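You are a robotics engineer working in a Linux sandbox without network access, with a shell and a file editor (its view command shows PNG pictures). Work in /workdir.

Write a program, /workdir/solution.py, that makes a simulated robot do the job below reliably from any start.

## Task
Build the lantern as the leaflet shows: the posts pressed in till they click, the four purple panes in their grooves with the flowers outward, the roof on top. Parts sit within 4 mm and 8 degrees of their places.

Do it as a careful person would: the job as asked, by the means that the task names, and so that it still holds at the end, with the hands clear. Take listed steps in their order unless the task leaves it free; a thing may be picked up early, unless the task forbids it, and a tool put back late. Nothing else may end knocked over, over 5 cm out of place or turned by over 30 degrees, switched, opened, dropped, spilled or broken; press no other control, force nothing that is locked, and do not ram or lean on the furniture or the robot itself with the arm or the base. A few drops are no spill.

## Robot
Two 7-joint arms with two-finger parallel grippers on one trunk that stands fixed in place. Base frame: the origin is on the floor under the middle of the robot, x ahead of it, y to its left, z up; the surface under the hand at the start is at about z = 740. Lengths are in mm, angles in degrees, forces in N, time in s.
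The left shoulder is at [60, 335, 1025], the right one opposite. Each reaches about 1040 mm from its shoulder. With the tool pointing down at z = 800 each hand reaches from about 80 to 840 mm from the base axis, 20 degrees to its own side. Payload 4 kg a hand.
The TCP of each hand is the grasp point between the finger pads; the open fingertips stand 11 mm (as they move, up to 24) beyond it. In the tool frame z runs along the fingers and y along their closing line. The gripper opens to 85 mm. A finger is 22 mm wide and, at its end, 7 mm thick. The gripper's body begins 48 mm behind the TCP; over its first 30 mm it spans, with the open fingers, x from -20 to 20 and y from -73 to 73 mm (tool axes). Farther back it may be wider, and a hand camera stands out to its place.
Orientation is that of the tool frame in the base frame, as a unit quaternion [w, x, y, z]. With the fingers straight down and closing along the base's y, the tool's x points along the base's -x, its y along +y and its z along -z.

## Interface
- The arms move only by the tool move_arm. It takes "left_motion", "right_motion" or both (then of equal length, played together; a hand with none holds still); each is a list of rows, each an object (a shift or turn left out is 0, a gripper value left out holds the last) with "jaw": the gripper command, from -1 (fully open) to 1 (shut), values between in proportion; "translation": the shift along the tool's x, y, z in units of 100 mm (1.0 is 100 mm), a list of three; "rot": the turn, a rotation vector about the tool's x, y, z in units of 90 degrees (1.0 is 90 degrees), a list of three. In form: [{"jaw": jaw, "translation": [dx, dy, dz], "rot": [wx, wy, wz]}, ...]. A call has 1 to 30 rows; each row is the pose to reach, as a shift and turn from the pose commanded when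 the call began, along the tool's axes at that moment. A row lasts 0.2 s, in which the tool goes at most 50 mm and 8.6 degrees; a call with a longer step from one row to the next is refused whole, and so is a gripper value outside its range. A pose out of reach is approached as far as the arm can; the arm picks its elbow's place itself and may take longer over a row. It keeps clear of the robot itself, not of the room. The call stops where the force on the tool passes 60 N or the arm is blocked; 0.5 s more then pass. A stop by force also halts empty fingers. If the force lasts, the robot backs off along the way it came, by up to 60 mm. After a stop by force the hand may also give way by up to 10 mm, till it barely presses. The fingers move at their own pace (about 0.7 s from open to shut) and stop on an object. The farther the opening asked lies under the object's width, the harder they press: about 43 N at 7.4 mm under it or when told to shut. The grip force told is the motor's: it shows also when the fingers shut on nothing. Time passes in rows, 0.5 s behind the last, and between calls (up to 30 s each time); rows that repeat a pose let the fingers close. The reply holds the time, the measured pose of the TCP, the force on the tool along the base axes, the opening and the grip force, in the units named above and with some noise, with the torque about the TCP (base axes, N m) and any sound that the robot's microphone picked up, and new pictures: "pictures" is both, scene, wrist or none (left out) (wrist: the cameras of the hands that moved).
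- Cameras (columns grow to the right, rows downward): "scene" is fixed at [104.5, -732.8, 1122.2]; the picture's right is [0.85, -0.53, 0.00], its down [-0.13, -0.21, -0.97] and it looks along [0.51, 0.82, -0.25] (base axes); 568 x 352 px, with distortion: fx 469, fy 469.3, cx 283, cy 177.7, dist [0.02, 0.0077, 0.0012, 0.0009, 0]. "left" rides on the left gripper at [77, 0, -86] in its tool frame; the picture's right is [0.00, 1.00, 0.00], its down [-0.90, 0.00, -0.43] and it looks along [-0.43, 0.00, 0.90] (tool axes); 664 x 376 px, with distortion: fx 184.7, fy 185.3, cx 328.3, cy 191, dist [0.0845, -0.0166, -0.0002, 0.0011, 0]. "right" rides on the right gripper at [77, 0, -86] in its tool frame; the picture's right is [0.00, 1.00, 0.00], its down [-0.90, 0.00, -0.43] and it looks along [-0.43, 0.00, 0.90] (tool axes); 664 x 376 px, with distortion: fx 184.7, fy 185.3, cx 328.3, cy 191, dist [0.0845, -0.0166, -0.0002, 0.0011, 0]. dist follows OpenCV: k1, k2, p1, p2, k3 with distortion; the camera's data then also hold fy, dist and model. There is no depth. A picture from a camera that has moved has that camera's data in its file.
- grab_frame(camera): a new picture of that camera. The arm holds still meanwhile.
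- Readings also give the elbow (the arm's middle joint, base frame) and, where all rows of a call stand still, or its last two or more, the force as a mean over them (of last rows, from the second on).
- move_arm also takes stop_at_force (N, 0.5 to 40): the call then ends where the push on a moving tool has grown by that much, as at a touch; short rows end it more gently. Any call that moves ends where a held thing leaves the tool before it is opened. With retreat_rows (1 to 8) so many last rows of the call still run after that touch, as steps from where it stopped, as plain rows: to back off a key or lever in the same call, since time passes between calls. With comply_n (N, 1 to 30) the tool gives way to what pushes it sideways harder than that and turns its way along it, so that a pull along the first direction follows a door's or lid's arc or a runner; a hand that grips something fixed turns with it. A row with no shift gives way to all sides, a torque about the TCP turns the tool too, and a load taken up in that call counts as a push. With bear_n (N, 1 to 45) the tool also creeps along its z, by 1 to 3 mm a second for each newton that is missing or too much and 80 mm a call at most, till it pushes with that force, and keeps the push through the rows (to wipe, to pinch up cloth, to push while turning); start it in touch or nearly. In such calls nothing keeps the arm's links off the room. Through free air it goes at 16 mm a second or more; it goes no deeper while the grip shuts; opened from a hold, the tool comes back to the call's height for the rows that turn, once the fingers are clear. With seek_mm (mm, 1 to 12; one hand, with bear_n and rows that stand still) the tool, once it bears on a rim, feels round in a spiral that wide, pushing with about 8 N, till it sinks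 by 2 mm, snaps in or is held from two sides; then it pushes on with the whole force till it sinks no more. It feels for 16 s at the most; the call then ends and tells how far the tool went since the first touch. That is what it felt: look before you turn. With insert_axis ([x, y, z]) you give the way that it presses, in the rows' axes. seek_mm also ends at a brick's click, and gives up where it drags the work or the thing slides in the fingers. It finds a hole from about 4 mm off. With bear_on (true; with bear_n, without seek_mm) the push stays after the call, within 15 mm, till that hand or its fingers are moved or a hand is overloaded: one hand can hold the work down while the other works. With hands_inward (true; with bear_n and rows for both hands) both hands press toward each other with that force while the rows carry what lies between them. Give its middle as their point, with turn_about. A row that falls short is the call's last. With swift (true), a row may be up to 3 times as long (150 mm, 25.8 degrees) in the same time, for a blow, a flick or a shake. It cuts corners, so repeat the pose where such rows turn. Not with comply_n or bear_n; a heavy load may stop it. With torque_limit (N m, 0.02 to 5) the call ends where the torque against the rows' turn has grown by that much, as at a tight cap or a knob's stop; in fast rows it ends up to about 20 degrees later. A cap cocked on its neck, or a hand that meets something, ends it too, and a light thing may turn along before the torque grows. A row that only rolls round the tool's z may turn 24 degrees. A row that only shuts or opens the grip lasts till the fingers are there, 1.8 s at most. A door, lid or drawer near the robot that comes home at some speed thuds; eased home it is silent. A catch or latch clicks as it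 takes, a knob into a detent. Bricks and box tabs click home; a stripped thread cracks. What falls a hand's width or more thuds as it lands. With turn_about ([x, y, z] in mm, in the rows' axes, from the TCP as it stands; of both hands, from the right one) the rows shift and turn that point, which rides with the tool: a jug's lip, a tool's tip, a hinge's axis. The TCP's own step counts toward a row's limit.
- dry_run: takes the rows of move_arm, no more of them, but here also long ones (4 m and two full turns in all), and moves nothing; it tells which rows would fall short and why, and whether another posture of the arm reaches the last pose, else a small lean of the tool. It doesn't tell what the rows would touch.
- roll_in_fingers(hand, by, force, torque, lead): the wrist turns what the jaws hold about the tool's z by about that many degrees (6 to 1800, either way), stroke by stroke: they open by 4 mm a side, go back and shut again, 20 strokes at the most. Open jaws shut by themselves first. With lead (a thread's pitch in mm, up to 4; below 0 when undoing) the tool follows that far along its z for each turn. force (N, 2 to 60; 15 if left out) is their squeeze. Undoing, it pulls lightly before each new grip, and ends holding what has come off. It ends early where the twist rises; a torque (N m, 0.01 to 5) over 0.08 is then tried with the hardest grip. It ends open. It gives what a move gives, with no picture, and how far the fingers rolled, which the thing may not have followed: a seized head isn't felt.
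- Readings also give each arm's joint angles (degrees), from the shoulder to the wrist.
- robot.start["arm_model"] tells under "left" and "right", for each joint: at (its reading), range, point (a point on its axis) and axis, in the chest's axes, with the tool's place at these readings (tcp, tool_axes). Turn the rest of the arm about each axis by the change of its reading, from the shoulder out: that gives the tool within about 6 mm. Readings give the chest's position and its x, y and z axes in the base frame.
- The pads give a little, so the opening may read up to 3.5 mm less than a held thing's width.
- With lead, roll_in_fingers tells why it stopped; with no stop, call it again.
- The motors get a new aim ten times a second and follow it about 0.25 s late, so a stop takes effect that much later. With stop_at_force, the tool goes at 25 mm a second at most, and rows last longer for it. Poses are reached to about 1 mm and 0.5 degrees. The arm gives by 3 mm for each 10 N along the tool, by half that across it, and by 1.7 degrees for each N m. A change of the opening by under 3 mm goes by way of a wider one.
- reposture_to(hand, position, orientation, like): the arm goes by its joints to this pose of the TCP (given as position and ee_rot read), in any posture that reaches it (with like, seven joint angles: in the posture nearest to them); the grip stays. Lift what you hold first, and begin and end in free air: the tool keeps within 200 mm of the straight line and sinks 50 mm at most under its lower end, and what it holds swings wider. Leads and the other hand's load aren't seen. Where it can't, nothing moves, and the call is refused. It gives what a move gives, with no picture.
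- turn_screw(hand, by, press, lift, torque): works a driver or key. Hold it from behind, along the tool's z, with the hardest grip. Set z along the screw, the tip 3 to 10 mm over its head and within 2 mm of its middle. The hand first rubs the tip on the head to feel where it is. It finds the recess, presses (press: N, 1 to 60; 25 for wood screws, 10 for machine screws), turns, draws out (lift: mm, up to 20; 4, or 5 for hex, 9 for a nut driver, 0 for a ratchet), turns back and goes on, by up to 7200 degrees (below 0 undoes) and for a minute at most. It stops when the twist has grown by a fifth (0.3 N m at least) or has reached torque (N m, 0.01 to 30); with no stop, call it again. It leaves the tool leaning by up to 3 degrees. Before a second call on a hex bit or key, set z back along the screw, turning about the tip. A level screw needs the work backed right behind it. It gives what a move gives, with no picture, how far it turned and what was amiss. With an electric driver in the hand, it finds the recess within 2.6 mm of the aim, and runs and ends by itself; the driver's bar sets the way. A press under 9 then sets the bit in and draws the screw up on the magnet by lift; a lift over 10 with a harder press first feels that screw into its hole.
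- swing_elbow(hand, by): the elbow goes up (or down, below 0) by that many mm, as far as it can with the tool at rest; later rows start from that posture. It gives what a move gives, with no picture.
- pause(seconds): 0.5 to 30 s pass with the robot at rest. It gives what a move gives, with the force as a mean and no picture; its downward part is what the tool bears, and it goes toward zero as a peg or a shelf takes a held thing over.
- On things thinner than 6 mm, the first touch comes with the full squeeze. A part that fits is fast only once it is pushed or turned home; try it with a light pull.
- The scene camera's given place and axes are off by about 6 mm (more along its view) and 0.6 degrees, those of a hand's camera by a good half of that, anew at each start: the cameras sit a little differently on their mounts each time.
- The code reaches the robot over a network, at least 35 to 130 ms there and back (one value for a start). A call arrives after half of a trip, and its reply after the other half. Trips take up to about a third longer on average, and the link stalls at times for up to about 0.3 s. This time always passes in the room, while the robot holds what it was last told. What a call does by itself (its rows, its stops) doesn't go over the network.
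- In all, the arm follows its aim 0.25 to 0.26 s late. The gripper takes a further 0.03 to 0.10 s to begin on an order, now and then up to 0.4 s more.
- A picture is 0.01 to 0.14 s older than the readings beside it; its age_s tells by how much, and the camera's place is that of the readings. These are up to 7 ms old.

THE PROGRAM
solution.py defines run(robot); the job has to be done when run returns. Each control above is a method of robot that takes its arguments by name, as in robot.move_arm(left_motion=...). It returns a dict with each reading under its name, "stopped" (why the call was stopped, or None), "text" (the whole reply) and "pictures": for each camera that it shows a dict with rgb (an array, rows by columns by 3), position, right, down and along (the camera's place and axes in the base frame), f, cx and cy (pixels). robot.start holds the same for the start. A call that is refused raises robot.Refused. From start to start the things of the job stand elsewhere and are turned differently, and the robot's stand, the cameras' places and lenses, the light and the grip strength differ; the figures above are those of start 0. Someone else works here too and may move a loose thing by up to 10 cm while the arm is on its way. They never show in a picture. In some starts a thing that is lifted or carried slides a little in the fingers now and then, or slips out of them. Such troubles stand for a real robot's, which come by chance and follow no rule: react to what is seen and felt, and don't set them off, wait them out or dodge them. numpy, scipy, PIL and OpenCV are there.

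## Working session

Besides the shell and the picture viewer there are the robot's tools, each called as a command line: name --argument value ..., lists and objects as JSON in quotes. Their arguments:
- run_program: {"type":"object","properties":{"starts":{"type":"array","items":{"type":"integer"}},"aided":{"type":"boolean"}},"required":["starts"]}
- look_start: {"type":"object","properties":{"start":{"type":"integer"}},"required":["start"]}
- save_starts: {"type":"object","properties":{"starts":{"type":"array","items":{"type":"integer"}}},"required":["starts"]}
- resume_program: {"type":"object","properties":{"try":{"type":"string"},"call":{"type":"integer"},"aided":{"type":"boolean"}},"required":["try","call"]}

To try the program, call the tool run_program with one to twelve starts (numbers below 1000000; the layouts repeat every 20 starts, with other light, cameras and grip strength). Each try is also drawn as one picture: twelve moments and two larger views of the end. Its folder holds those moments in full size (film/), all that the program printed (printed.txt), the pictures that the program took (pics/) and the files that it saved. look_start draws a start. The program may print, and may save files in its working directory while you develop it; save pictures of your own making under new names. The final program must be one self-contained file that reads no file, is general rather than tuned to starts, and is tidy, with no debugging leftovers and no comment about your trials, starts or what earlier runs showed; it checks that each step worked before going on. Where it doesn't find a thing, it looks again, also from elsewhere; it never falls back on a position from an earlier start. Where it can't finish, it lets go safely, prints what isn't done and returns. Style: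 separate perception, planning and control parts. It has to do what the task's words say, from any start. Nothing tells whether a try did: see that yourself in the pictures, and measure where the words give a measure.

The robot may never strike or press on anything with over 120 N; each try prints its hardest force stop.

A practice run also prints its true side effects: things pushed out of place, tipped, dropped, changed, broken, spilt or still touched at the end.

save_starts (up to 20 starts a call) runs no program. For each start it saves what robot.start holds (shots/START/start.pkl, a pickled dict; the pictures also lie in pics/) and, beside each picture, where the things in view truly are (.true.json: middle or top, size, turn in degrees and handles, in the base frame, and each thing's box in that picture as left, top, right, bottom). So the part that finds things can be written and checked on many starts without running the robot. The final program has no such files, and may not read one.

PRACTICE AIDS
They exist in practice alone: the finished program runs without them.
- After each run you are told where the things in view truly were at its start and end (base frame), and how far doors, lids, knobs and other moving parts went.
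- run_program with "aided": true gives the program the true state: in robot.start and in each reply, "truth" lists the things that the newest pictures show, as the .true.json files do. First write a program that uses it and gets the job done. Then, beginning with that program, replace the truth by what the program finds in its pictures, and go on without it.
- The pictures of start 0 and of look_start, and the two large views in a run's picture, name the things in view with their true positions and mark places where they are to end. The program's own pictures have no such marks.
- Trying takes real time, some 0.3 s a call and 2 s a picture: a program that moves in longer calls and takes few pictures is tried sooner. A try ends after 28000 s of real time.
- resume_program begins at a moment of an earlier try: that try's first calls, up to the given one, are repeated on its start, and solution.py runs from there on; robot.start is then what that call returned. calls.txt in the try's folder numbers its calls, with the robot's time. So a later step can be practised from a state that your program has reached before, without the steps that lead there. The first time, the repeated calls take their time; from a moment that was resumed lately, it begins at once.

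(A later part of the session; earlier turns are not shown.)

```bash
cd /workdir; ls -la . src dev runs; wc -l src/* dev/*; cat src/a_head.py
```

```text
.:
total 80
drwxr-xr-x  9 agent agent  4096 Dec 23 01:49 .
drwxr-xr-x 22 root  root   4096 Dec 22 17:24 ..
drwxr-xr-x  2 agent agent  4096 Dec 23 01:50 dev
-rw-r--r--  1 agent agent   614 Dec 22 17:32 mont.py
drwxr-xr-x  2 agent agent  4096 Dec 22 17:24 pics
drwxr-xr-x  8 agent agent  4096 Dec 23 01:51 runs
drwxr-xr-x 22 agent agent  4096 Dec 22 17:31 shots
-rw-r--r--  1 agent agent 39682 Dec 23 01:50 solution.py
drwxr-xr-x  2 agent agent  4096 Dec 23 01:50 src
drwxr-xr-x  3 agent agent  4096 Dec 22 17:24 start0
drwxr-xr-x  2 agent agent  4096 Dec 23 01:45 v

dev:
total 64
drwxr-xr-x 2 agent agent 4096 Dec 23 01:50 .
drwxr-xr-x 9 agent agent 4096 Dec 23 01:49 ..
-rw-r--r-- 1 agent agent 3290 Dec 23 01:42 ba0.py
-rw-r--r-- 1 agent agent  268 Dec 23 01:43 ba_left.pkl
-rw-r--r-- 1 agent agent  268 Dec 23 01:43 ba_right.pkl
-rw-r--r-- 1 agent agent 8765 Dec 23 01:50 job1.py
-rw-r--r-- 1 agent agent 1005 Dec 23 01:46 layouts.py
-rw-r--r-- 1 agent agent 2003 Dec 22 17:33 lib0.py
-rw-r--r-- 1 agent agent 2835 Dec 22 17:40 lib1.py
-rw-r--r-- 1 agent agent  973 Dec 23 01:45 m2.py
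-rw-r--r-- 1 agent agent 1740 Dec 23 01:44 meas.py
-rw-r--r-- 1 agent agent 1000 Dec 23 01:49 off.py
-rw-r--r-- 1 agent agent 1666 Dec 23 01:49 t1.py
-rw-r--r-- 1 agent agent 1747 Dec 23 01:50 wrap.py

runs:
total 32
drwxr-xr-x 8 agent agent 4096 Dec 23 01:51 .
drwxr-xr-x 9 agent agent 4096 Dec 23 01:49 ..
drwxr-xr-x 3 agent agent 4096 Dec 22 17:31 002_start1
drwxr-xr-x 4 agent agent 4096 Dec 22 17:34 003_start0
drwxr-xr-x 4 agent agent 4096 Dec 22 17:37 004_start0
drwxr-xr-x 4 agent agent 4096 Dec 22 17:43 005_start0
drwxr-xr-x 4 agent agent 4096 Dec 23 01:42 005_start5
drwxr-xr-x 4 agent agent 4096 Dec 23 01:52 006_start0

src:
total 44
drwxr-xr-x 2 agent agent  4096 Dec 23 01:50 .
drwxr-xr-x 9 agent agent  4096 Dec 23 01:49 ..
-rw-r--r-- 1 agent agent  5323 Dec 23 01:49 a_head.py
-rw-r--r-- 1 agent agent 14598 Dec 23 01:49 b_see.py
-rw-r--r-- 1 agent agent  3597 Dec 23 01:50 d_plan.py
-rw-r--r-- 1 agent agent  5652 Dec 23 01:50 e_ctl.py
  168 src/a_head.py
  318 src/b_see.py
   81 src/d_plan.py
  124 src/e_ctl.py
   63 dev/ba0.py
    0 dev/ba_left.pkl
    0 dev/ba_right.pkl
  131 dev/job1.py
   18 dev/layouts.py
   40 dev/lib0.py
   54 dev/lib1.py
   18 dev/m2.py
   28 dev/meas.py
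   20 dev/off.py
   25 dev/t1.py
   37 dev/wrap.py
 1125 total
"""Builds the lantern: posts, candle, shade, panes and roof, in the leaflet's order.

Lengths are in mm, angles in degrees, forces in N. The file has five parts:
geometry, the kit's dimensions, perception, planning and control; the job at
its end strings them together.
"""
import itertools
from collections import namedtuple

import cv2
import numpy as np
from scipy import ndimage
from scipy.optimize import least_squares
from scipy.spatial.transform import Rotation

# =============================================================================
# Geometry
# =============================================================================

X, Y, Z = np.eye(3)


def unit(v):
    v = np.asarray(v, float)
    return v / np.maximum(np.linalg.norm(v, axis=-1, keepdims=True), 1e-9)


def rotation(vector):
    return Rotation.from_rotvec(vector, degrees=True).as_matrix()


def rotation_vector(matrix):
    return Rotation.from_matrix(matrix).as_rotvec(degrees=True)


def heading(v):
    return float(np.degrees(np.arctan2(v[1], v[0])))


def direction(angle):
    return rotation(angle * Z) @ X


def angle_between(a, b):
    return float(np.degrees(np.arccos(np.clip(unit(a) @ unit(b), -1, 1))))


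def wrap(angle, period=360.0):
    return (angle + period / 2) % period - period / 2


class Pose:
    """A rigid placement: `a @ b` composes, `a(points)` maps points."""

    def __init__(self, t=(0, 0, 0), R=None):
        self.t = np.array(t, float)
        self.R = np.eye(3) if R is None else R

    def __matmul__(self, other):
        return Pose(self(other.t), self.R @ other.R)

    def __call__(self, points):
        return np.asarray(points, float) @ self.R.T + self.t

    def inverse(self):
        return Pose(-self.R.T @ self.t, self.R.T)

    def shifted(self, offset):
        return Pose(self.t + offset, self.R)

    def nudged(self, step):
        """Shifted by step[:3] and turned by step[3:], in its own axes."""
        return self @ Pose(step[:3], rotation(step[3:]))

    def distance(self, other):
        return float(np.linalg.norm(self.t - other.t))

    def angle(self, other):
        return float(np.linalg.norm(rotation_vector(self.R.T @ other.R)))

    @property
    def yaw(self):
        return heading(self.R[:, 0])

    @property
    def tilt(self):
        return angle_between(self.R[:, 2], Z)


def upright(position, yaw=0.0):
    return Pose(position, rotation(yaw * Z))


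def turn(vector):
    return Pose(R=rotation(vector))


def grid_in_box(low, high, step):
    axes = [np.linspace(a, b, max(2, int(np.ceil((b - a) / step)) + 1)) for a, b in zip(low, high)]
    return np.stack(np.meshgrid(*axes), -1).reshape(-1, 3)


def box_blocks(low, high, eye, points):
    """Which sight lines from the eye to the points pass through the box."""
    ray = points - eye
    ray = np.where(np.abs(ray) < 1e-9, 1e-9, ray)
    a, b = (np.asarray(low) - eye) / ray, (np.asarray(high) - eye) / ray
    enter, leave = np.minimum(a, b).max(-1), np.maximum(a, b).min(-1)
    return (enter < leave) & (enter < 1) & (leave > 0)


# =============================================================================
# Dimensions
# =============================================================================

TABLE_Z = 740.0
BOARD_HEIGHT, BOARD_HALF = 8.0, (130.0, 160.0)

# Base: origin in the middle of its top face.
PLATE_HALF, BASE_HEIGHT = 80.0, 18.0
SOCKET_OFFSET, SOCKET_HALF = 64.7, 7.5
RING_RADIUS, RING_HEIGHT = 21.2, 5.0

# Post: origin in the middle of its top face, under the pin.
POST_HALF, POST_BODY, TENON_HALF, TENON_LENGTH = 9.0, 124.0, 5.0, 11.0
PIN_HEIGHT, MOUTH_HALF, MOUTH_DEPTH, CORE_HALF = 8.5, 3.2, 8.0, 4.0
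POST_TOP_IN_HOLDER = 144.0

# Candle, shade and roof: origin in the middle of the underside.
CANDLE_RADIUS, CANDLE_HEIGHT, FLAME_TOP = 18.5, 20.5, 40.0
SHADE_RADIUS, SHADE_WALL, SHADE_HEIGHT = 26.2, 2.8, 60.0
ROOF_THICKNESS, ROOF_HOLE_HALF = 8.0, 3.7
KNOB_RADIUS, KNOB_FOOT, KNOB_TOP = 13.0, 22.0, 46.0

# Pane: origin in its middle, y out of the flowered face.
PANE_RADIUS, PANE_THICKNESS, PANE_HOLE = 60.0, 1.2, 7.5
PANE_MIDDLE_IN_HOLDER = 72.0

# Hand, in the tool frame.
FULL_OPENING = 85.0
DOWN = np.diag([-1.0, 1.0, -1.0])
CAMERA_PLACE = np.array([76.9, 0.0, -86.3])
CAMERA_AXES = rotation(-25.5 * Y) @ np.column_stack([Y, -X, Z])


def fingertip(opening):
    """How far the fingertips stand beyond the TCP; they swing on 57 mm links."""
    return 24.3 - 57.0 + np.sqrt(57.0 ** 2 - (min(opening, FULL_OPENING) / 2 - 5.4) ** 2)


def finger_boxes(opening):
    """Boxes round the pads, links and palm."""
    half, tip = opening / 2, fingertip(opening)
    boxes = [((-21, -46, -80), (21, 46, -46))]
    for x, inner, outer, back, front in ((11.5, 0, 8, 18, -0.5), (11.5, 0, 15, 40, 16),
                                         (20, -4, 30, 72, 36)):
        for side in (-1, 1):
            y = sorted((side * max(half + inner, 0), side * (half + outer)))
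            boxes.append(((-x, y[0], tip - back), (x, y[1], tip - front)))
    return boxes


def hand_boxes(opening):
    """The fingers with the knuckles, wrist and camera behind them."""
    return finger_boxes(opening) + [((-20, -73, -80), (20, 73, -48)),
                                    ((-62, -45, -200), (45, 45, -76)),
                                    ((30, -25, -200), (105, 25, -72))]
```

```bash
cd /workdir; cat src/b_see.py
```

```text
# =============================================================================
# Perception: views
# =============================================================================

class View:
    """A picture of a hand's camera, with the tool's pose and opening at that time."""

    def __init__(self, picture, tcp, opening, mount):
        self.rgb = np.asarray(picture["rgb"], np.float32)
        self.focal = np.array([picture["f"], picture.get("fy", picture["f"])])
        self.centre = np.array([picture["cx"], picture["cy"]])
        self.distortion = np.asarray(picture.get("dist", np.zeros(5)), float)
        axes = np.column_stack([picture[k] for k in ("right", "down", "along")])
        self.tool = Pose(tcp, Rotation.from_matrix(axes).as_matrix() @ CAMERA_AXES.T)
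        self.opening = opening
        self.mount = mount

    def camera(self, error=None):
        error = self.mount.error if error is None else error
        return self.tool @ Pose(CAMERA_PLACE, CAMERA_AXES).nudged(error)

    def project(self, points, error=None):
        q = self.camera(error).inverse()(points)
        x, y = (np.clip(q[..., k] / np.maximum(q[..., 2], 1.0), -1.9, 1.9) for k in (0, 1))
        k1, k2, p1, p2, k3 = self.distortion
        r2 = x * x + y * y
        gain = 1 + r2 * (k1 + r2 * (k2 + r2 * k3))
        bent = np.stack([x * gain + 2 * p1 * x * y + p2 * (r2 + 2 * x * x),
                         y * gain + 2 * p2 * x * y + p1 * (r2 + 2 * y * y)], -1)
        return bent * self.focal + self.centre

    def shows(self, points, covers=()):
        """Which points lie in the picture, hidden neither by the fingers nor by covers."""
        camera, pixels = self.camera(), self.project(points)
        size = np.array(self.rgb.shape[1::-1])
        seen = np.all((pixels > 4) & (pixels < size - 5), -1)
        seen &= (points - camera.t) @ camera.R[:, 2] > 20
        for pose, boxes in [(self.tool, finger_boxes(self.opening)), *covers]:
            inverse = pose.inverse()
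            eye, local = inverse(camera.t), inverse(points)
            for low, high in boxes:
                seen &= ~box_blocks(np.subtract(low, 1), np.add(high, 1), eye, local)
        return seen

    def sample(self, pixels, image=None):
        pixels = pixels.astype(np.float32)
        return cv2.remap(self.rgb if image is None else image, pixels[..., 0], pixels[..., 1],
                         cv2.INTER_CUBIC, borderMode=cv2.BORDER_REPLICATE)


class Mount:
    """How far a hand's camera sits from its nominal place, in the camera's axes."""

    def __init__(self):
        self.error = np.zeros(6)


# =============================================================================
# Perception: what each part's edges look like
# =============================================================================

# An edge is a step from inside to outside in a mix of the colours, or a thin line.
DARK, BRIGHT, WHITE, AMBER, ANY_STEP, DARK_LINE, BRIGHT_LINE = range(7)
EDGE_COLOURS = np.array([[0, 1, 0], [-.5, -.5, 0], [0, -.3, -.7], [-.3, 0, .8], [0, 0, 0],
                         [.5, .5, 0], [-.5, -.5, 0]], np.float32)

Edges = namedtuple("Edges", "points tangents outward kinds")


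def join(pieces):
    return Edges(*(np.concatenate(column) for column in zip(*pieces)))


def segment(a, b, outward, kind, step=3.0):
    a, b = np.array(a, float), np.array(b, float)
    count = max(2, int(np.linalg.norm(b - a) / step))
    points = a + np.outer((np.arange(count) + .5) / count, b - a)
    return Edges(points, np.tile(unit(b - a), (count, 1)), np.tile(unit(outward), (count, 1)),
                 np.full(count, kind))


def circle(radius, z, kind, step=3.0, keep=None):
    angles = np.linspace(0, 2 * np.pi, int(2 * np.pi * radius / step), endpoint=False)
    radial = np.column_stack([np.cos(angles), np.sin(angles), 0 * angles])
    if keep is not None:
        radial = radial[keep(radial)]
    return Edges(radial * radius + z * Z, np.cross(Z, radial), radial, np.full(len(radial), kind))


def sides():
    """The outward and lengthwise directions of a square's four sides."""
    return [(direction(90 * k), direction(90 * k + 90)) for k in range(4)]


def square(middle, half, kind, step=3.0):
    return [segment(middle + half * out - .75 * half * along, middle + half * out + .75 * half * along,
                    out, kind, step) for out, along in sides()]


def prism_outline(eye, half, bottom, top, kind, step=3.0, ends=(-1, 1)):
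    """The silhouette of a square prism about the z axis."""
    pieces = []
    for out, along in sides():
        facing = eye @ out > half
        for end in ends:
            z = top if end > 0 else bottom
            if facing != (end * (eye[2] - z) > 0):
                middle, reach = half * out + z * Z, .92 * half * along
                pieces.append(segment(middle - reach, middle + reach, out + end * Z, kind, step))
        if facing != (eye @ along > half) and top - bottom > 30:
            corner = half * (out + along)
            pieces.append(segment(corner + bottom * Z, corner + top * Z, out + along, kind, step))
    return pieces


def cylinder_outline(eye, radius, bottom, top, kind, step=2.5, ends=(-1, 1)):
    """The silhouette of a cylinder about the z axis."""
    pieces = []
    for end in ends:
        z = top if end > 0 else bottom
        cap_facing = end * (eye[2] - z) > 0
        arc = circle(radius, z, kind, step, lambda radial: (radial @ eye > radius) != cap_facing)
        pieces.append(arc._replace(outward=arc.outward + end * Z))
    distance = np.hypot(eye[0], eye[1])
    if distance > radius + 15:
        for side in (-1, 1):
            out = direction(heading(eye) + side * np.degrees(np.arccos(radius / distance)))
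            pieces.append(segment(radius * out + bottom * Z, radius * out + top * Z, out, kind, step))
    return pieces


def corners():
    return [SOCKET_OFFSET * (out + along) for out, along in sides()]


def base_edges(eye):
    pieces = prism_outline(eye, PLATE_HALF, -BASE_HEIGHT, 0, DARK)
    for corner in corners():
        pieces += square(corner, SOCKET_HALF, DARK)
    return join(pieces)


def post_edges(eye):
    pieces = prism_outline(eye, POST_HALF, -POST_BODY, 0, ANY_STEP, 4.0, ends=(-1,))
    for out, along in sides():
        if unit(eye + POST_BODY / 2 * Z) @ out > .15:
            face = POST_HALF * out
            pieces.append(segment(face - (MOUTH_DEPTH + 3) * Z, face - (POST_BODY - 3) * Z,
                                  along, DARK_LINE, 4.0))
        for side in (-1, 1) if eye[2] > 20 else ():
            lip = side * MOUTH_HALF * along
            pieces.append(segment(lip + (CORE_HALF + .5) * out, lip + (POST_HALF - 1) * out,
                                  -side * along, BRIGHT, 1.1))
    return join(pieces)


def candle_edges(eye):
    return join(cylinder_outline(eye, CANDLE_RADIUS, 0, CANDLE_HEIGHT, WHITE, 1.5))


def shade_edges(eye):
    pieces = cylinder_outline(eye, SHADE_RADIUS, 0, SHADE_HEIGHT, AMBER)
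    if eye[2] > SHADE_HEIGHT + 20:
        pieces.append(circle(SHADE_RADIUS - SHADE_WALL, SHADE_HEIGHT, DARK))
    return join(pieces)


def roof_edges(eye):
    pieces = prism_outline(eye, PLATE_HALF, 0, ROOF_THICKNESS, DARK)
    pieces += cylinder_outline(eye, KNOB_RADIUS, KNOB_FOOT + 8, KNOB_TOP, BRIGHT, ends=(1,))
    for corner in corners():
        pieces += square(corner + ROOF_THICKNESS * Z, ROOF_HOLE_HALF, ANY_STEP, 2.5)
    return join(pieces)


def pane_edges(eye):
    face = np.sign(eye[1]) * PANE_THICKNESS / 2
    rim = circle(PANE_RADIUS - .3, face, DARK)
    stand_up = rotation(-90 * X)
    return Edges(*(column @ stand_up.T for column in rim[:3]), rim.kinds)


POST_BOXES = [((-POST_HALF, -POST_HALF, -POST_BODY), (POST_HALF, POST_HALF, 2))]


# =============================================================================
# Perception: fitting a part's edges to pictures
# =============================================================================

Fit = namedtuple("Fit", "pose support probes")
EDGE_THRESHOLD = .05
PROFILE_STEP = .5


class Probe:
    """The edge strength across each visible model edge of a part in one view."""

    def __init__(self, view, model, pose, reach, covers):
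        edges = model(pose.inverse()(view.camera().t))
        world = pose(edges.points)
        seen = view.shows(world, covers)
        self.view, self.points, kinds, world = view, edges.points[seen], edges.kinds[seen], world[seen]
        self.pixels = view.project(world)
        along = unit(view.project(pose(self.points + .3 * edges.tangents[seen])) - self.pixels)
        outward = view.project(pose(self.points + .3 * edges.outward[seen])) - self.pixels
        across = np.column_stack([along[:, 1], -along[:, 0]])
        self.across = across * np.where(np.sum(across * outward, 1) < 0, -1, 1)[:, None]
        self.offsets = np.arange(-reach, reach + .01, PROFILE_STEP)
        self.strength = np.zeros((len(world), len(self.offsets)))
        if len(world):
            self.strength = self._measure(along, kinds, reach)

    def _measure(self, along, kinds, reach):
        steps = np.arange(-reach - 2, reach + 2.01, PROFILE_STEP)
        line = self.pixels[:, None] + self.across[:, None] * steps[None, :, None]
        colour = sum(self.view.sample(line + k * along[:, None]) for k in (-1, 0, 1)) / 3
        mixed = np.einsum("nsc,nc->ns", colour, EDGE_COLOURS[kinds])
        step = mixed[:, 6:-2] - mixed[:, 2:-6]
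        any_step = np.linalg.norm(colour[:, 6:-2] - colour[:, 2:-6], axis=2) * .6
        thin = (mixed[:, 8:] + mixed[:, :-8]) / 2 - mixed[:, 4:-4] - .3 * abs(mixed[:, 8:] - mixed[:, :-8])
        kind = kinds[:, None]
        response = np.where(kind == ANY_STEP, any_step, np.where(kind >= DARK_LINE, thin, step))
        return response / (colour.mean((1, 2))[:, None] + 30)

    def moved(self, pose, error=None):
        """How far each edge lies across from where it was probed, were the part at pose."""
        return np.sum((self.view.project(pose(self.points), error) - self.pixels) * self.across, 1)

    def peaks(self):
        """The offset of the best edge near the middle of each profile, and whether there is one."""
        s = self.strength
        inner, rows = s[:, 1:-1], np.arange(len(s))
        is_peak = (inner >= s[:, :-2]) & (inner > s[:, 2:]) & (inner > EDGE_THRESHOLD)
        k = np.argmax(is_peak * inner / (1 + (self.offsets[1:-1] / 1.5) ** 2), 1) + 1
        a, b, c = s[rows, k - 1], s[rows, k], s[rows, k + 1]
        fraction = np.clip((a - c) / np.minimum(a - 2 * b + c, -1e-9) / 2, -1, 1)
        return self.offsets[k] + PROFILE_STEP * fraction, is_peak.any(1)


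def edge_slopes(probes, guess, step):
    """How the edges move in the pictures with each of the pose's six freedoms."""
    return np.column_stack([
        np.concatenate([p.moved(guess.nudged(step + .1 * e)) for p in probes]) / .1 for e in np.eye(6)])


def search_pose(probes, guess, step, spread, random):
    """The nearby step of the pose that puts the most model edges on picture edges."""
    slopes = edge_slopes(probes, guess, step)
    strength = np.vstack([np.clip(p.strength, 0, None) for p in probes])
    strength = strength / (strength + 4 * EDGE_THRESHOLD)
    rows, width = np.arange(len(strength)), strength.shape[1]
    mean, covariance = step, np.diag(spread ** 2)
    for blur in (4, 3, 2, 1.5, 1):
        smooth = np.pad(ndimage.gaussian_filter1d(strength, blur, axis=1), ((0, 0), (1, 1))) * blur ** .5
        trials = random.multivariate_normal(mean, covariance, 1500, method="cholesky")
        trials[0] = mean
        columns = np.rint((trials - step) @ slopes.T / PROFILE_STEP + (width + 1) / 2).astype(int)
        score = smooth[rows, np.clip(columns, 0, width + 1)].mean(1)
        score -= .002 * np.sum((trials / spread) ** 2, 1)
        best = trials[np.argsort(-score)[:30]]
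        mean = best[:5].mean(0)
        covariance = 1.5 * np.cov(best.T) + np.diag((.03 * spread) ** 2)
    return mean


def fit(views, model, guess, spread, covers=(), reach=12):
    """Moves the guess till the model's edges lie on those of the pictures.

    The spread tells how far off the guess may be, along and about its own axes.
    The support is the share of the visible edges that were found in the end.
    """
    spread, step = np.array(spread, float), np.zeros(6)
    probe = lambda pixels: [Probe(v, model, guess.nudged(step), pixels, covers) for v in views]
    if reach:
        probes = probe(reach)
        if sum(len(p.points) for p in probes) < 15:
            return Fit(guess, 0.0, probes)
        step = search_pose(probes, guess, step, spread, np.random.default_rng(0))
    for softness in (1.2, .8, .5, .5):
        probes = probe(3)
        offsets, found = (np.concatenate(c) for c in zip(*(p.peaks() for p in probes)))
        if len(found) < 15:
            return Fit(guess, 0.0, probes)
        slopes, change = edge_slopes(probes, guess, step), np.zeros(6)
        for _ in range(4):
            weights = found / (1 + ((offsets - slopes @ change) / softness) ** 2)
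            change = np.linalg.solve((slopes.T * weights) @ slopes + np.diag(spread ** -2.0),
                                     (slopes.T * weights) @ offsets - step / spread ** 2)
        step = step + change
    return Fit(guess.nudged(step), float(np.mean(found & (abs(offsets - slopes @ change) < 1))), probes)


def calibrate(views, base):
    """Finds the camera's mount and the base's pose together, from views of the base.

    Returns the base's fit and the least support that any one view gives it.
    """
    mount = views[0].mount
    spread = np.array([20, 20, 1.5, .01, .01, 10, 5, 5, 5, .5, .5, .5])
    fits = [fit([v], base_edges, base, (6, 6, 4, .3, .3, 3), reach=14) for v in views]
    state = np.r_[np.zeros(6), mount.error]
    probes = [f.probes[0] for f in fits if f.support > .4]
    for _ in range(3 if probes else 0):
        targets = [p.peaks() for p in probes]

        def misfit(x):
            pose = base.nudged(x[:6])
            return np.concatenate([(p.moved(pose, x[6:]) - offsets)[found]
                                   for p, (offsets, found) in zip(probes, targets)] + [x / spread])

        state = least_squares(misfit, state, loss="soft_l1", f_scale=.4, max_nfev=25).x
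        mount.error = state[6:]
        probes = [Probe(v, base_edges, base.nudged(state[:6]), 3, ()) for v in views]
    supports = [np.mean(found & (abs(offsets) < 1)) if len(found) else 0.0
                for offsets, found in (p.peaks() for p in probes)]
    return base.nudged(state[:6]), supports
```

```bash
cd /workdir; cat src/d_plan.py src/e_ctl.py
```

```text
# =============================================================================
# Planning
# =============================================================================

def tool_pose(position, yaw, lean=(0, 0, 0)):
    return Pose(position, rotation(lean) @ rotation(yaw * Z) @ DOWN)


def yaw_and_lean(tool):
    """Splits a tool's orientation into a yaw and a lean from straight down."""
    lean = unit(np.cross(-Z, tool.R[:, 2])) * angle_between(-Z, tool.R[:, 2])
    return heading((rotation(-lean) @ tool.R @ DOWN)[:, 0]), lean


class Workspace:
    """What one arm reaches, and how its last joint has to stand for a pose."""

    def __init__(self, start, side):
        model = start["arm_model"][side]
        chest = Pose(start["chest position"], np.array(start["chest axes"], float).T)
        shoulder, elbow, wrist = (np.array(model["point"][k], float) for k in (1, 3, 5))
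        upper, fore = np.linalg.norm(elbow - shoulder), np.linalg.norm(wrist - elbow)
        fold = np.radians(model["range"][3][1])
        self.sign = 1 if side == "left" else -1
        self.shoulder = chest(shoulder)
        self.hand_length = float(np.linalg.norm(np.array(model["tcp"]) - wrist))
        self.farthest = upper + fore - 10
        self.nearest = np.sqrt(upper ** 2 + fore ** 2 + 2 * upper * fore * np.cos(fold)) + 8

    def to_wrist(self, tool):
        return tool.t - self.hand_length * tool.R[:, 2] - self.shoulder

    def margin(self, tool):
        """How far inside the arm's reach the pose lies."""
        stretch = np.linalg.norm(self.to_wrist(tool))
        return min(self.farthest - stretch, stretch - self.nearest)

    def headroom(self, tool):
        """How much higher the tool could go from this pose."""
        v = self.to_wrist(tool)
        return np.sqrt(max(self.farthest ** 2 - v[0] ** 2 - v[1] ** 2, 0)) - v[2]

    def roll(self, tool):
        """The last joint's angle for the pose, roughly."""
        return wrap(180 - self.sign * (yaw_and_lean(tool)[0] - heading(self.to_wrist(tool))))

    def unwound_yaw(self, tool, roll=None):
        """The tool's yaw, counted so that the last joint never passes its stop."""
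        roll = self.roll(tool) if roll is None else roll
        rough = heading(self.to_wrist(tool)) + self.sign * (180 - roll)
        return rough + wrap(yaw_and_lean(tool)[0] - rough)

    def strain(self, tool):
        """A cost that is high near the arm's limits and lowest with the camera to the side."""
        roll = self.roll(tool)
        return (max(0, abs(roll) - 140) * 1.5 + max(0, 8 - self.margin(tool)) * 3
                + abs(roll - 100) / 100)


def clearance(tool, opening, obstacles):
    """The least distance from the hand to the obstacle points."""
    if not len(obstacles):
        return np.inf
    local = tool.inverse()(obstacles)
    return min(np.linalg.norm(np.maximum(np.maximum(low - local, local - high), 0), axis=1).min()
               for low, high in map(np.array, hand_boxes(opening)))


def route(space, start, goal, height):
    """Waypoints up, across at the height or as near it as the arm reaches, and down."""
    height = max(height, goal.t[2])
    count = max(1, int(np.linalg.norm((goal.t - start.t)[:2]) / 35))
    points = []
    for share in np.linspace(0, 1, count + 1):
        point = start.t + share * (goal.t - start.t)
        room = min(space.headroom(Pose(point, end.R)) for end in (start, goal))
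        point[2] = min(max(height, start.t[2]) if share == 0 else height, point[2] + max(room, 0))
        points.append((point, share))
    return points + [(goal.t, 1.0)]


# =============================================================================
# Control
# =============================================================================

class Trouble(Exception):
    """A step did not go as planned."""


class Lost(Trouble):
    """The part is no longer in the fingers."""


class Hand:
    """One arm with its gripper and camera. All moves start from the measured pose."""

    def __init__(self, robot, side):
        self.robot, self.side = robot, side
        self.space = Workspace(robot.start, side)
        self.mount = Mount()
        self.holding = None
        self._note(robot.start)

    def _note(self, reply):
        w, x, y, z = reply[f"{self.side}_ee_rot"]
        self.reply = reply
        self.pose = Pose(reply[f"{self.side}_position"], Rotation.from_quat([x, y, z, w]).as_matrix())
        self.opening = reply[f"{self.side}_width"]
        self.force = np.array(reply.get(f"{self.side}_mean force", reply[f"{self.side}_force"]))
        self.roll = reply[f"{self.side}_joint angles"][6]

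    def _send(self, poses, opening=None, **options):
        """Plays the poses as one call; tells whether it ran to its end."""
        inverse = self.pose.inverse()
        rows = []
        for pose in poses:
            step = inverse @ pose
            rows.append({"translation": (step.t / 100).tolist(), "rot": (rotation_vector(step.R) / 90).tolist()})
            if opening is not None:
                rows[-1]["jaw"] = float(np.clip(1 - 2 * opening / FULL_OPENING, -1, 1))
        self._note(self.robot.move_arm(**{f"{self.side}_motion": rows}, **options))
        stopped = self.reply["stopped"]
        if stopped and "left the tool" in stopped:
            raise Lost(stopped)
        return not stopped

    def _rows(self, waypoints, goal, pace):
        """Poses a row apart through the waypoints, each a point and a share of the turn to the goal."""
        first = np.r_[self.space.unwound_yaw(self.pose, self.roll), yaw_and_lean(self.pose)[1]]
        last = np.r_[self.space.unwound_yaw(goal), yaw_and_lean(goal)[1]]
        if self.pose.angle(goal) < 20 and self.pose.distance(goal) < 150:
            last[0] = first[0] + wrap(last[0] - first[0])
        states = np.array([np.r_[self.pose.t, first]]
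                          + [np.r_[point, first + share * (last - first)] for point, share in waypoints])
        steps = np.diff(states, axis=0)
        lengths = np.maximum(np.linalg.norm(steps[:, :3], axis=1) / pace,
                             np.linalg.norm(steps[:, 3:], axis=1) / 7.5)
        poses = []
        for state, step, length in zip(states, steps, lengths):
            count = int(np.ceil(length - .05))
            for k in range(1, count + 1):
                s = state + step * k / count
                poses.append(tool_pose(s[:3], s[3], s[4:]))
        return poses or [goal]

    def _follow(self, poses, opening=None, picture=False, **options):
        for k in range(0, len(poses), 22):
            rows, is_last = poses[k:k + 22], k + 22 >= len(poses)
            if is_last and picture:
                options["pictures"] = "wrist"
            if not self._send(rows + rows[-1:] * (2 if is_last and picture else 1), opening, **options):
                return False
        return True

    def _arrive(self, poses, opening, picture):
        if not self._follow(poses, opening, picture):
            raise Trouble(f"the {self.side} arm was stopped: {self.reply['stopped']}")
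        if self.pose.distance(poses[-1]) > 10 or self.pose.angle(poses[-1]) > 5:
            raise Trouble(f"the {self.side} arm fell short of its goal")
        return self._view() if picture else None

    def _view(self):
        return View(self.reply["pictures"][self.side], self.pose.t, self.opening, self.mount)

    def go(self, goal, pace=40, opening=None, picture=False):
        """Straight to the goal; gives the view from there if asked for one."""
        return self._arrive(self._rows([(goal.t, 1.0)], goal, pace), opening, picture)

    def travel(self, goal, height, opening=None, picture=False):
        """To the goal by way of a safe height."""
        waypoints = route(self.space, self.pose, goal, height)
        return self._arrive(self._rows(waypoints, goal, 40), opening, picture)

    def look(self):
        return self._arrive([self.pose], None, True)

    def settle(self, goal, tolerance, tries=5):
        """Corrects the pose till it is within the tolerance across."""
        for _ in range(tries):
            self.go(goal, pace=12)
            if np.linalg.norm((self.pose.t - goal.t)[:2]) < tolerance:
                break

    def feel(self, offset, force, pace):
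        """Moves by the offset till the push has grown by the force; tells whether it touched."""
        count = int(np.ceil(np.linalg.norm(offset) / pace))
        poses = [self.pose.shifted(np.array(offset) * k / count) for k in range(1, count + 1)]
        return not self._follow(poses, stop_at_force=force)

    def press(self, force, rows=5, **options):
        """Pushes straight down with the force."""
        self._send([self.pose] * rows, bear_n=force, **options)

    def set_opening(self, opening):
        self._send([self.pose] * 3, opening)

    def take_posture(self, goal):
        """Goes to the goal with the elbow up."""
        x, y, z, w = Rotation.from_matrix(goal.R).as_quat()
        bearing = -self.space.sign * heading(self.space.to_wrist(goal))
        self._note(self.robot.reposture_to(
            hand=self.side, position=goal.t.tolist(), orientation=[w, x, y, z],
            like=[bearing, 5, 0, 100, 0, 75, self.space.roll(goal)]))
```

```bash
cd /workdir; cat dev/job1.py dev/wrap.py dev/off.py dev/layouts.py mont.py
```

```text
CALLS,SECS=330,1300
def true(robot,name):
    out=[]
    for t in robot.start['truth']:
        if t['name']==name: out.append(t)
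    return out
def pick_yaw(hand,poses): return min(poses,key=hand.space.strain)
def park(h): return tool_pose([340,420*h.space.sign,1080],75*h.space.sign)
def run(robot):
    L,R=Hand(robot,'left'),Hand(robot,'right')
    for h in (R,L):
        h.take_posture(park(h));dbg('park',h.pose,h.reply[h.side+'_joint angles'])
    b=true(robot,'lantern base')[0];base=upright([*b['centre'][:2],758],b['yaw'])
    SV={}
    for h in (R,L):
        s=h.space.sign
        if s>0: pts=[([480,450,1085],90),([480,230,1085],90),([440,40,1085],10)]
        else: pts=[([380,-280,1085],-90),([600,-280,1040],-90),([500,-100,1085],-90)]
        V=[h.go(tool_pose(p,y),picture=True) for p,y in pts]
        az=heading(base.t-h.space.shoulder)
        for rel,lean in ((70,18),(170,0),(280,18)):
            g=tool_pose([0,0,0],az+s*rel,-lean*direction(az+90))
            g.t=base.t+[0,0,0]-200*unit(g.R@[-.25,0,1])-g.R@CAMERA_PLACE
            V.append(h.go(g,picture=True));dbg('cal',h.pose,h.reply[h.side+'_joint angles'])
        bb,sup=calibrate(V,base);dbg(h.side,bb,h.mount.error,np.array(sup));SV[h.side]=V
        if h is R: h.travel(park(h),1000)
    base=bb
    posts=[upright([*t['centre'][:2],884],t['yaw']) for t in true(robot,'grooved post')]
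    socks=sorted(corners(),key=lambda c:-np.linalg.norm((base(c)-L.space.shoulder)[:2]))
    placed=[]
    BS=(5,5,.05,.02,.02,4)
    def hold_fit(v,model,held,sp):
        f=fit([v],model,v.tool@held,sp,reach=8);return v.tool.inverse()@f.pose,f.support
    def covers(extra=()): return [(base@Pose(c+POST_BODY*Z),POST_BOXES) for c in placed]+list(extra)
    def refit(v,extra=()):
        f=fit([v],base_edges,base,BS,covers(extra));dbg(' base',f.pose,f.support,len(f.probes[0].points));return f.pose
    def rep(tag,h): dbg(tag,h.pose,'F',h.force,'w',h.opening,h.reply['stopped'])
    for c,post in zip(socks,posts):
        grip=Pose([0,0,-12],DOWN)
        post=min((post@turn(90*k*Z) for k in range(4)),key=lambda p:L.space.strain(p@grip))
        v=L.travel((post@grip).shifted(60*Z),950,opening=38,picture=True)
        f=fit([v],post_edges,post,(3,3,.5,.3,.3,3));post=f.pose;dbg('post',post,f.support)
        g=upright(post.t,post.yaw)@grip
        L.go(g.shifted(3*Z));L.settle(g,1.0,2);L.set_opening(0);rep('grip',L)
        held=L.pose.inverse()@post
        v=L.look();held,s=hold_fit(v,post_edges,held,(1,.5,.5,.3,.5,1));dbg(' held',held,rotation_vector(DOWN@held.R),s)
        v=L.go(L.pose.shifted(25*Z),pace=8,picture=True);rep('lift',L)
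        held,s=hold_fit(v,post_edges,held,(2,.5,2,.5,2,1));dbg(' held',held,rotation_vector(DOWN@held.R),s)
        k=min(range(4),key=lambda k:L.space.strain(base@upright(c+POST_BODY*Z,90*k)@held.inverse()))
        seat=lambda:base@upright(c+POST_BODY*Z,90*k)@held.inverse()
        v=L.travel(seat().shifted(25*Z),1040,picture=True)
        held,s=hold_fit(v,post_edges,held,(2,.5,2,.5,2,1));dbg(' held',held,rotation_vector(DOWN@held.R),s)
        base=refit(v,[(v.tool@held,POST_BOXES)])
        if not placed:
            R.travel(tool_pose(base(c)+[-60,-230,150],-90+heading([60,230]),-35*direction(heading([60,230])+90)) if 0 else tool_pose(base(c)+[0,-190,190],0,25*X),1000,picture=True);R.travel(park(R),1000)
        L.settle(seat().shifted(15*Z),.6);dbg(' settled',L.pose.t-seat().t)
        t=L.feel(-19*Z,8,1.5);rep(' feel',L);dbg(' rel',L.pose.t-seat().t,t)
        for F in (15,30,45):
            L.press(F);rep(' press',L);dbg(' rel',L.pose.t-seat().t)
            if 'click' in L.reply['text']: print(L.reply['text'],L.reply.keys())
        L.go(L.pose.shifted(3*Z));rep(' eased',L)
        L.set_opening(38)
        v=L.go(L.pose.shifted(60*Z),picture=True);placed.append(c)
        base=refit(v)
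        f=fit([v],post_edges,base@Pose(c+POST_BODY*Z),(2,2,3,1,1,2));dbg(' post in base',base.inverse()@f.pose,f.support)
    for name,model,zoff,gz,w,sp in (('battery candle',candle_edges,20,29,55,(4,4,1,3,3,.01)),('amber shade',shade_edges,30,50,72,(4,4,1,3,3,.01))):
        t=true(robot,name)[0];grip=Pose([0,0,gz],DOWN)
        obj=min((upright(np.array(t['centre'])-zoff*Z,a) for a in range(0,360,10)),key=lambda p:L.space.strain(p@grip))
        v=L.travel((obj@grip).shifted(70*Z),950,opening=w,picture=True)
        f=fit([v],model,obj,sp);obj=upright(f.pose.t,obj.yaw);dbg(name,f.pose,f.support)
        L.go((obj@grip).shifted(3*Z),pace=20);L.settle(obj@grip,1,2);L.set_opening(0);rep('grip',L)
        held=L.pose.inverse()@obj
        v=L.go(L.pose.shifted(25*Z),pace=8,picture=True)
        held,s=hold_fit(v,model,held,(2,.5,2,.5,2,.01));dbg(' held',held,rotation_vector(DOWN@held.R),s)
        k=min(range(4),key=lambda k:L.space.strain(base@upright([0,0,0],90*k)@held.inverse()))
        seat=lambda:base@upright([0,0,0],90*k)@held.inverse()
        v=L.travel(seat().shifted(55*Z),970,picture=True)
        held,s=hold_fit(v,model,held,(2,.5,2,.5,2,.01));dbg(' held',held,rotation_vector(DOWN@held.R),s)
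        base=refit(v)
        L.go(seat().shifted(25*Z),pace=15)
        L.settle(seat().shifted(9*Z),.5);dbg(' settled',L.pose.t-seat().t)
        t=L.feel(-14*Z,3,1.2);rep(' feel',L);dbg(' rel',L.pose.t-seat().t,t)
        L.press(8);rep(' press',L);dbg(' rel',L.pose.t-seat().t)
        L.set_opening(w)
        v=L.go(L.pose.shifted(70*Z),pace=20,picture=True);base=refit(v)
        f=fit([v],model,base,(2,2,3,3,3,.01));dbg(' in base',base.inverse()@f.pose,f.support)
    L.travel(tool_pose(base.t+[0,250,260],90+0,[0,0,0]),1000)
    L.go(tool_pose(base.t+[-130,200,260],30,[-15,-10,0]))
    ks=sorted(range(4),key=lambda k:-(base.R@direction(90*k))[0])
    for k,t in zip(ks,true(robot,'purple pane')):
        pane=upright(np.array(t['centre']),t['yaw']+180)
        if pane.R[0,1]>0: pane=pane@turn(180*Z)
        target=lambda:base@upright(SOCKET_OFFSET*direction(90*k)+60*Z,90*k-90)
        grip=min((upright([0,0,45],a)@Pose(R=DOWN) for a in (0,180)),key=lambda g:R.space.strain(pane@g)+R.space.strain(target()@g))
        v=R.travel((pane@grip).shifted(60*Z+55*pane.R[:,1]),950,opening=26,picture=True)
        f=fit([v],pane_edges,pane,(3,3,1,1,.01,3));pane=f.pose;dbg('pane',pane,f.support)
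        g=upright(pane.t,pane.yaw)@grip
        R.go(g.shifted(50*Z));R.go(g.shifted(3*Z),pace=20);R.settle(g,1,2);R.set_opening(0);rep('grip',R)
        held=R.pose.inverse()@upright(pane.t,pane.yaw);held=Pose([held.t[0],0,held.t[2]],grip.inverse().R)
        v=R.go(R.pose.shifted(30*Z),pace=8,picture=True)
        seat=lambda:target()@held.inverse()
        v=R.travel(seat().shifted(100*Z),1020,picture=True);base=refit(v)
        L.look()
        R.settle(seat().shifted(90*Z),.6);dbg(' settled',R.pose.t-seat().t)
        t=R.feel(-45*Z,5,3);rep(' feel',R);dbg(' rel',R.pose.t-seat().t,t)
        if not t: t=R.feel(-38*Z,5,5);rep(' feel',R);dbg(' rel',R.pose.t-seat().t,t)
        if not t: t=R.feel(-14*Z,4,1.2);rep(' feel',R);dbg(' rel',R.pose.t-seat().t,t)
        R.set_opening(22)
        v=R.go(R.pose.shifted(70*Z),pace=20,picture=True);base=refit(v)
    R.travel(park(R),1000)
    t=true(robot,'lantern roof')[0];grip=Pose([0,0,49],DOWN)
    obj=min((upright(np.array(t['centre'])-23*Z,t['yaw']+90*k) for k in range(4)),key=lambda p:L.space.strain(p@grip))
    v=L.travel((obj@grip).shifted(80*Z),980,opening=50,picture=True)
    f=fit([v],roof_edges,obj,(3,3,2,1,1,3));obj=f.pose;dbg('roof',obj,f.support)
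    L.go((obj@grip).shifted(3*Z),pace=20);L.settle(obj@grip,1,2);L.set_opening(0);rep('grip',L)
    held=L.pose.inverse()@obj
    v=L.go(L.pose.shifted(30*Z),pace=8,picture=True)
    held,s=hold_fit(v,roof_edges,held,(2,1,2,1,2,2));dbg(' held',held,rotation_vector(DOWN@held.R),s)
    k=min(range(4),key=lambda k:L.space.strain(base@upright(POST_BODY*Z,90*k)@held.inverse()))
    seat=lambda:base@upright(POST_BODY*Z,90*k)@held.inverse()
    side=min((seat().R[:,1]*a for a in (-1,1)),key=lambda d:d@(base.t-L.space.shoulder))
    v=L.travel(seat().shifted(35*Z+170*side),970,picture=True);base=refit(v,[(v.tool@held,[((-80,-80,0),(80,80,10))])])
    v=L.go(seat().shifted(30*Z),picture=True)
    held,s=hold_fit(v,roof_edges,held,(2,1,2,1,2,2));dbg(' held',held,rotation_vector(DOWN@held.R),s)
    L.settle(seat().shifted(13*Z),.5);dbg(' settled',L.pose.t-seat().t)
    t=L.feel(-18*Z,4,1.2);rep(' feel',L);dbg(' rel',L.pose.t-seat().t,t)
    L.press(10);rep(' press',L);dbg(' rel',L.pose.t-seat().t)
    L.set_opening(50)
    v=L.go(L.pose.shifted(80*Z),pace=20,picture=True)
    f=fit([v],roof_edges,base@Pose(POST_BODY*Z),(2,2,3,2,2,2));dbg(' in base',base.inverse()@f.pose,f.support)
    L.travel(tool_pose(base.t+[-130,200,260],30,[-15,-10,0]),1000,picture=True)

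# ---- development wrapper
import time as _time, pickle as _pickle, traceback as _tb
np.set_printoptions(precision=2, suppress=True, linewidth=200)
class _Budget(BaseException): pass
class _Proxy:
    def __init__(s, robot, calls, secs):
        s._r = robot; s.start = robot.start; s.Refused = robot.Refused
        s.log = [('start', {}, s._strip(robot.start))]; s.n = 0; s.calls = calls; s.end = _time.time() + secs
    def _strip(s, o):
        o = dict(o)
        if o.get('pictures'):
            o['pictures'] = {c: {k: (cv2.imencode('.png', v)[1] if k == 'rgb' else v) for k, v in p.items()} for c, p in o['pictures'].items()}
        return o
    def __getattr__(s, name):
        f = getattr(s._r, name)
        def g(**kw):
            s.n += 1
            if s.n > s.calls or _time.time() > s.end: raise _Budget()
            o = f(**kw); s.last = o
            s.log.append((name, kw, s._strip(o) if isinstance(o, dict) else o))
            if isinstance(o, dict) and 'sound' in o.get('text', ''):
                print('   SOUND', s.n, [l for l in o['text'].split('\n') if 'sound' in l])
            return o
        return g
PX = [None]
def dbg(*a):
    p = PX[0]
    print('[%d %.0f]' % (p.n, getattr(p, 'last', p.start).get('time', 0)), *[('(%s y%.1f t%.1f)' % (np.round(x.t, 1), x.yaw, x.tilt) if isinstance(x, Pose) else round(float(x), 2) if isinstance(x, (float, np.floating)) else x) for x in a])
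_run = run
def run(robot):
    p = PX[0] = _Proxy(robot, CALLS, SECS); t = _time.time()
    try: _run(p)
    except _Budget: print('BUDGET')
    except Exception: print(_tb.format_exc())
    _pickle.dump(p.log, open('log.pkl', 'wb'))
    print('calls', p.n, 'wall', round(_time.time() - t), 'cpu', round(_time.process_time()))
import sys,pickle,glob,json,time
sys.path.insert(0,'/workdir')
from mont import mont
def load_src(*names):
    src=''.join(open(f'/workdir/src/{n}.py').read() for n in names)
    exec(compile(src,'src','exec'),globals())
def draw(view,fits,scale=2,crop=None):
    im=cv2.resize(view.rgb[...,::-1].astype(np.uint8),None,fx=scale,fy=scale,interpolation=cv2.INTER_CUBIC)
    pts=[]
    for f in fits:
        for p in f.probes:
            if p.view is view and len(p.points):
                off,fd=p.peaks();px=view.project(f.pose(p.points));pts.append(px)
                for q,o,g in zip(px,off,fd):
                    cv2.circle(im,tuple(int(v) for v in np.rint(((q+.5)*scale-.5)*8)),8,(0,255,0) if g and abs(o)<1 else (255,0,255),-1,cv2.LINE_AA,3)
    if crop and pts:
        c=(np.vstack(pts).min(0)+np.vstack(pts).max(0))/2*scale
        im=cv2.getRectSubPix(im,(crop,crop),tuple(np.rint(c).astype(float)))
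    return im
def P(p): return f'{np.round(p.t,1)} yaw {p.yaw:.1f} tilt {p.tilt:.1f}'
import json,numpy as np
def layout(i):
    d={}
    for c in ['scene','left','right']:
        for t in json.load(open(f'/workdir/shots/{i}/pics/000_{c}.true.json'))['things']:
            d[(t['name'],tuple(t['centre']))]=t
    o={}
    for t in d.values(): o.setdefault(t['name'],[]).append(t)
    return o
if __name__=='__main__':
  Ls,Rs=np.array([60,335]),np.array([60,-335])
  for i in range(20):
    o=layout(i);b=o['lantern base'][0];c=np.array(b['centre'][:2]);y=b['yaw']
    u=lambda a:np.array([np.cos(np.radians(a)),np.sin(np.radians(a))])
    so=[c+91.5*u(y+45+90*k) for k in range(4)];si=[c+64.7*u(y+90*k) for k in range(4)]
    f=lambda P,S:sorted(int(np.linalg.norm(np.array(p)[:2]-S)) for p in P)
    g=lambda n:[t['centre'] for t in o[n]]
    print(i,'sockL',f(so,Ls)[2:],'sideR',f(si,Rs)[2:],'cL',f([c],Ls),'cR',f([c],Rs),'roofL',f(g('lantern roof'),Ls),'paneR',f(g('purple pane'),Rs)[3:],'postR',f(g('grooved post'),Rs),'cand',f(g('battery candle'),Ls),'shade',f(g('amber shade'),Ls))
import sys,cv2,numpy as np
def mont(files,cols,out,scale=1):
    ims=[cv2.imread(f) if isinstance(f,str) else f for f in files]
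    ims=[cv2.resize(i,None,fx=scale,fy=scale,interpolation=cv2.INTER_CUBIC if scale>1 else cv2.INTER_AREA) for i in ims]
    h=max(i.shape[0] for i in ims);w=max(i.shape[1] for i in ims)
    rows=(len(ims)+cols-1)//cols
    M=np.zeros((rows*h,cols*w,3),np.uint8)
    for k,i in enumerate(ims):
        M[k//cols*h:k//cols*h+i.shape[0],k%cols*w:k%cols*w+i.shape[1]]=i
    cv2.imwrite(out,M)
if __name__=='__main__':
    mont(sys.argv[4:],int(sys.argv[2]),sys.argv[1],float(sys.argv[3]))
```

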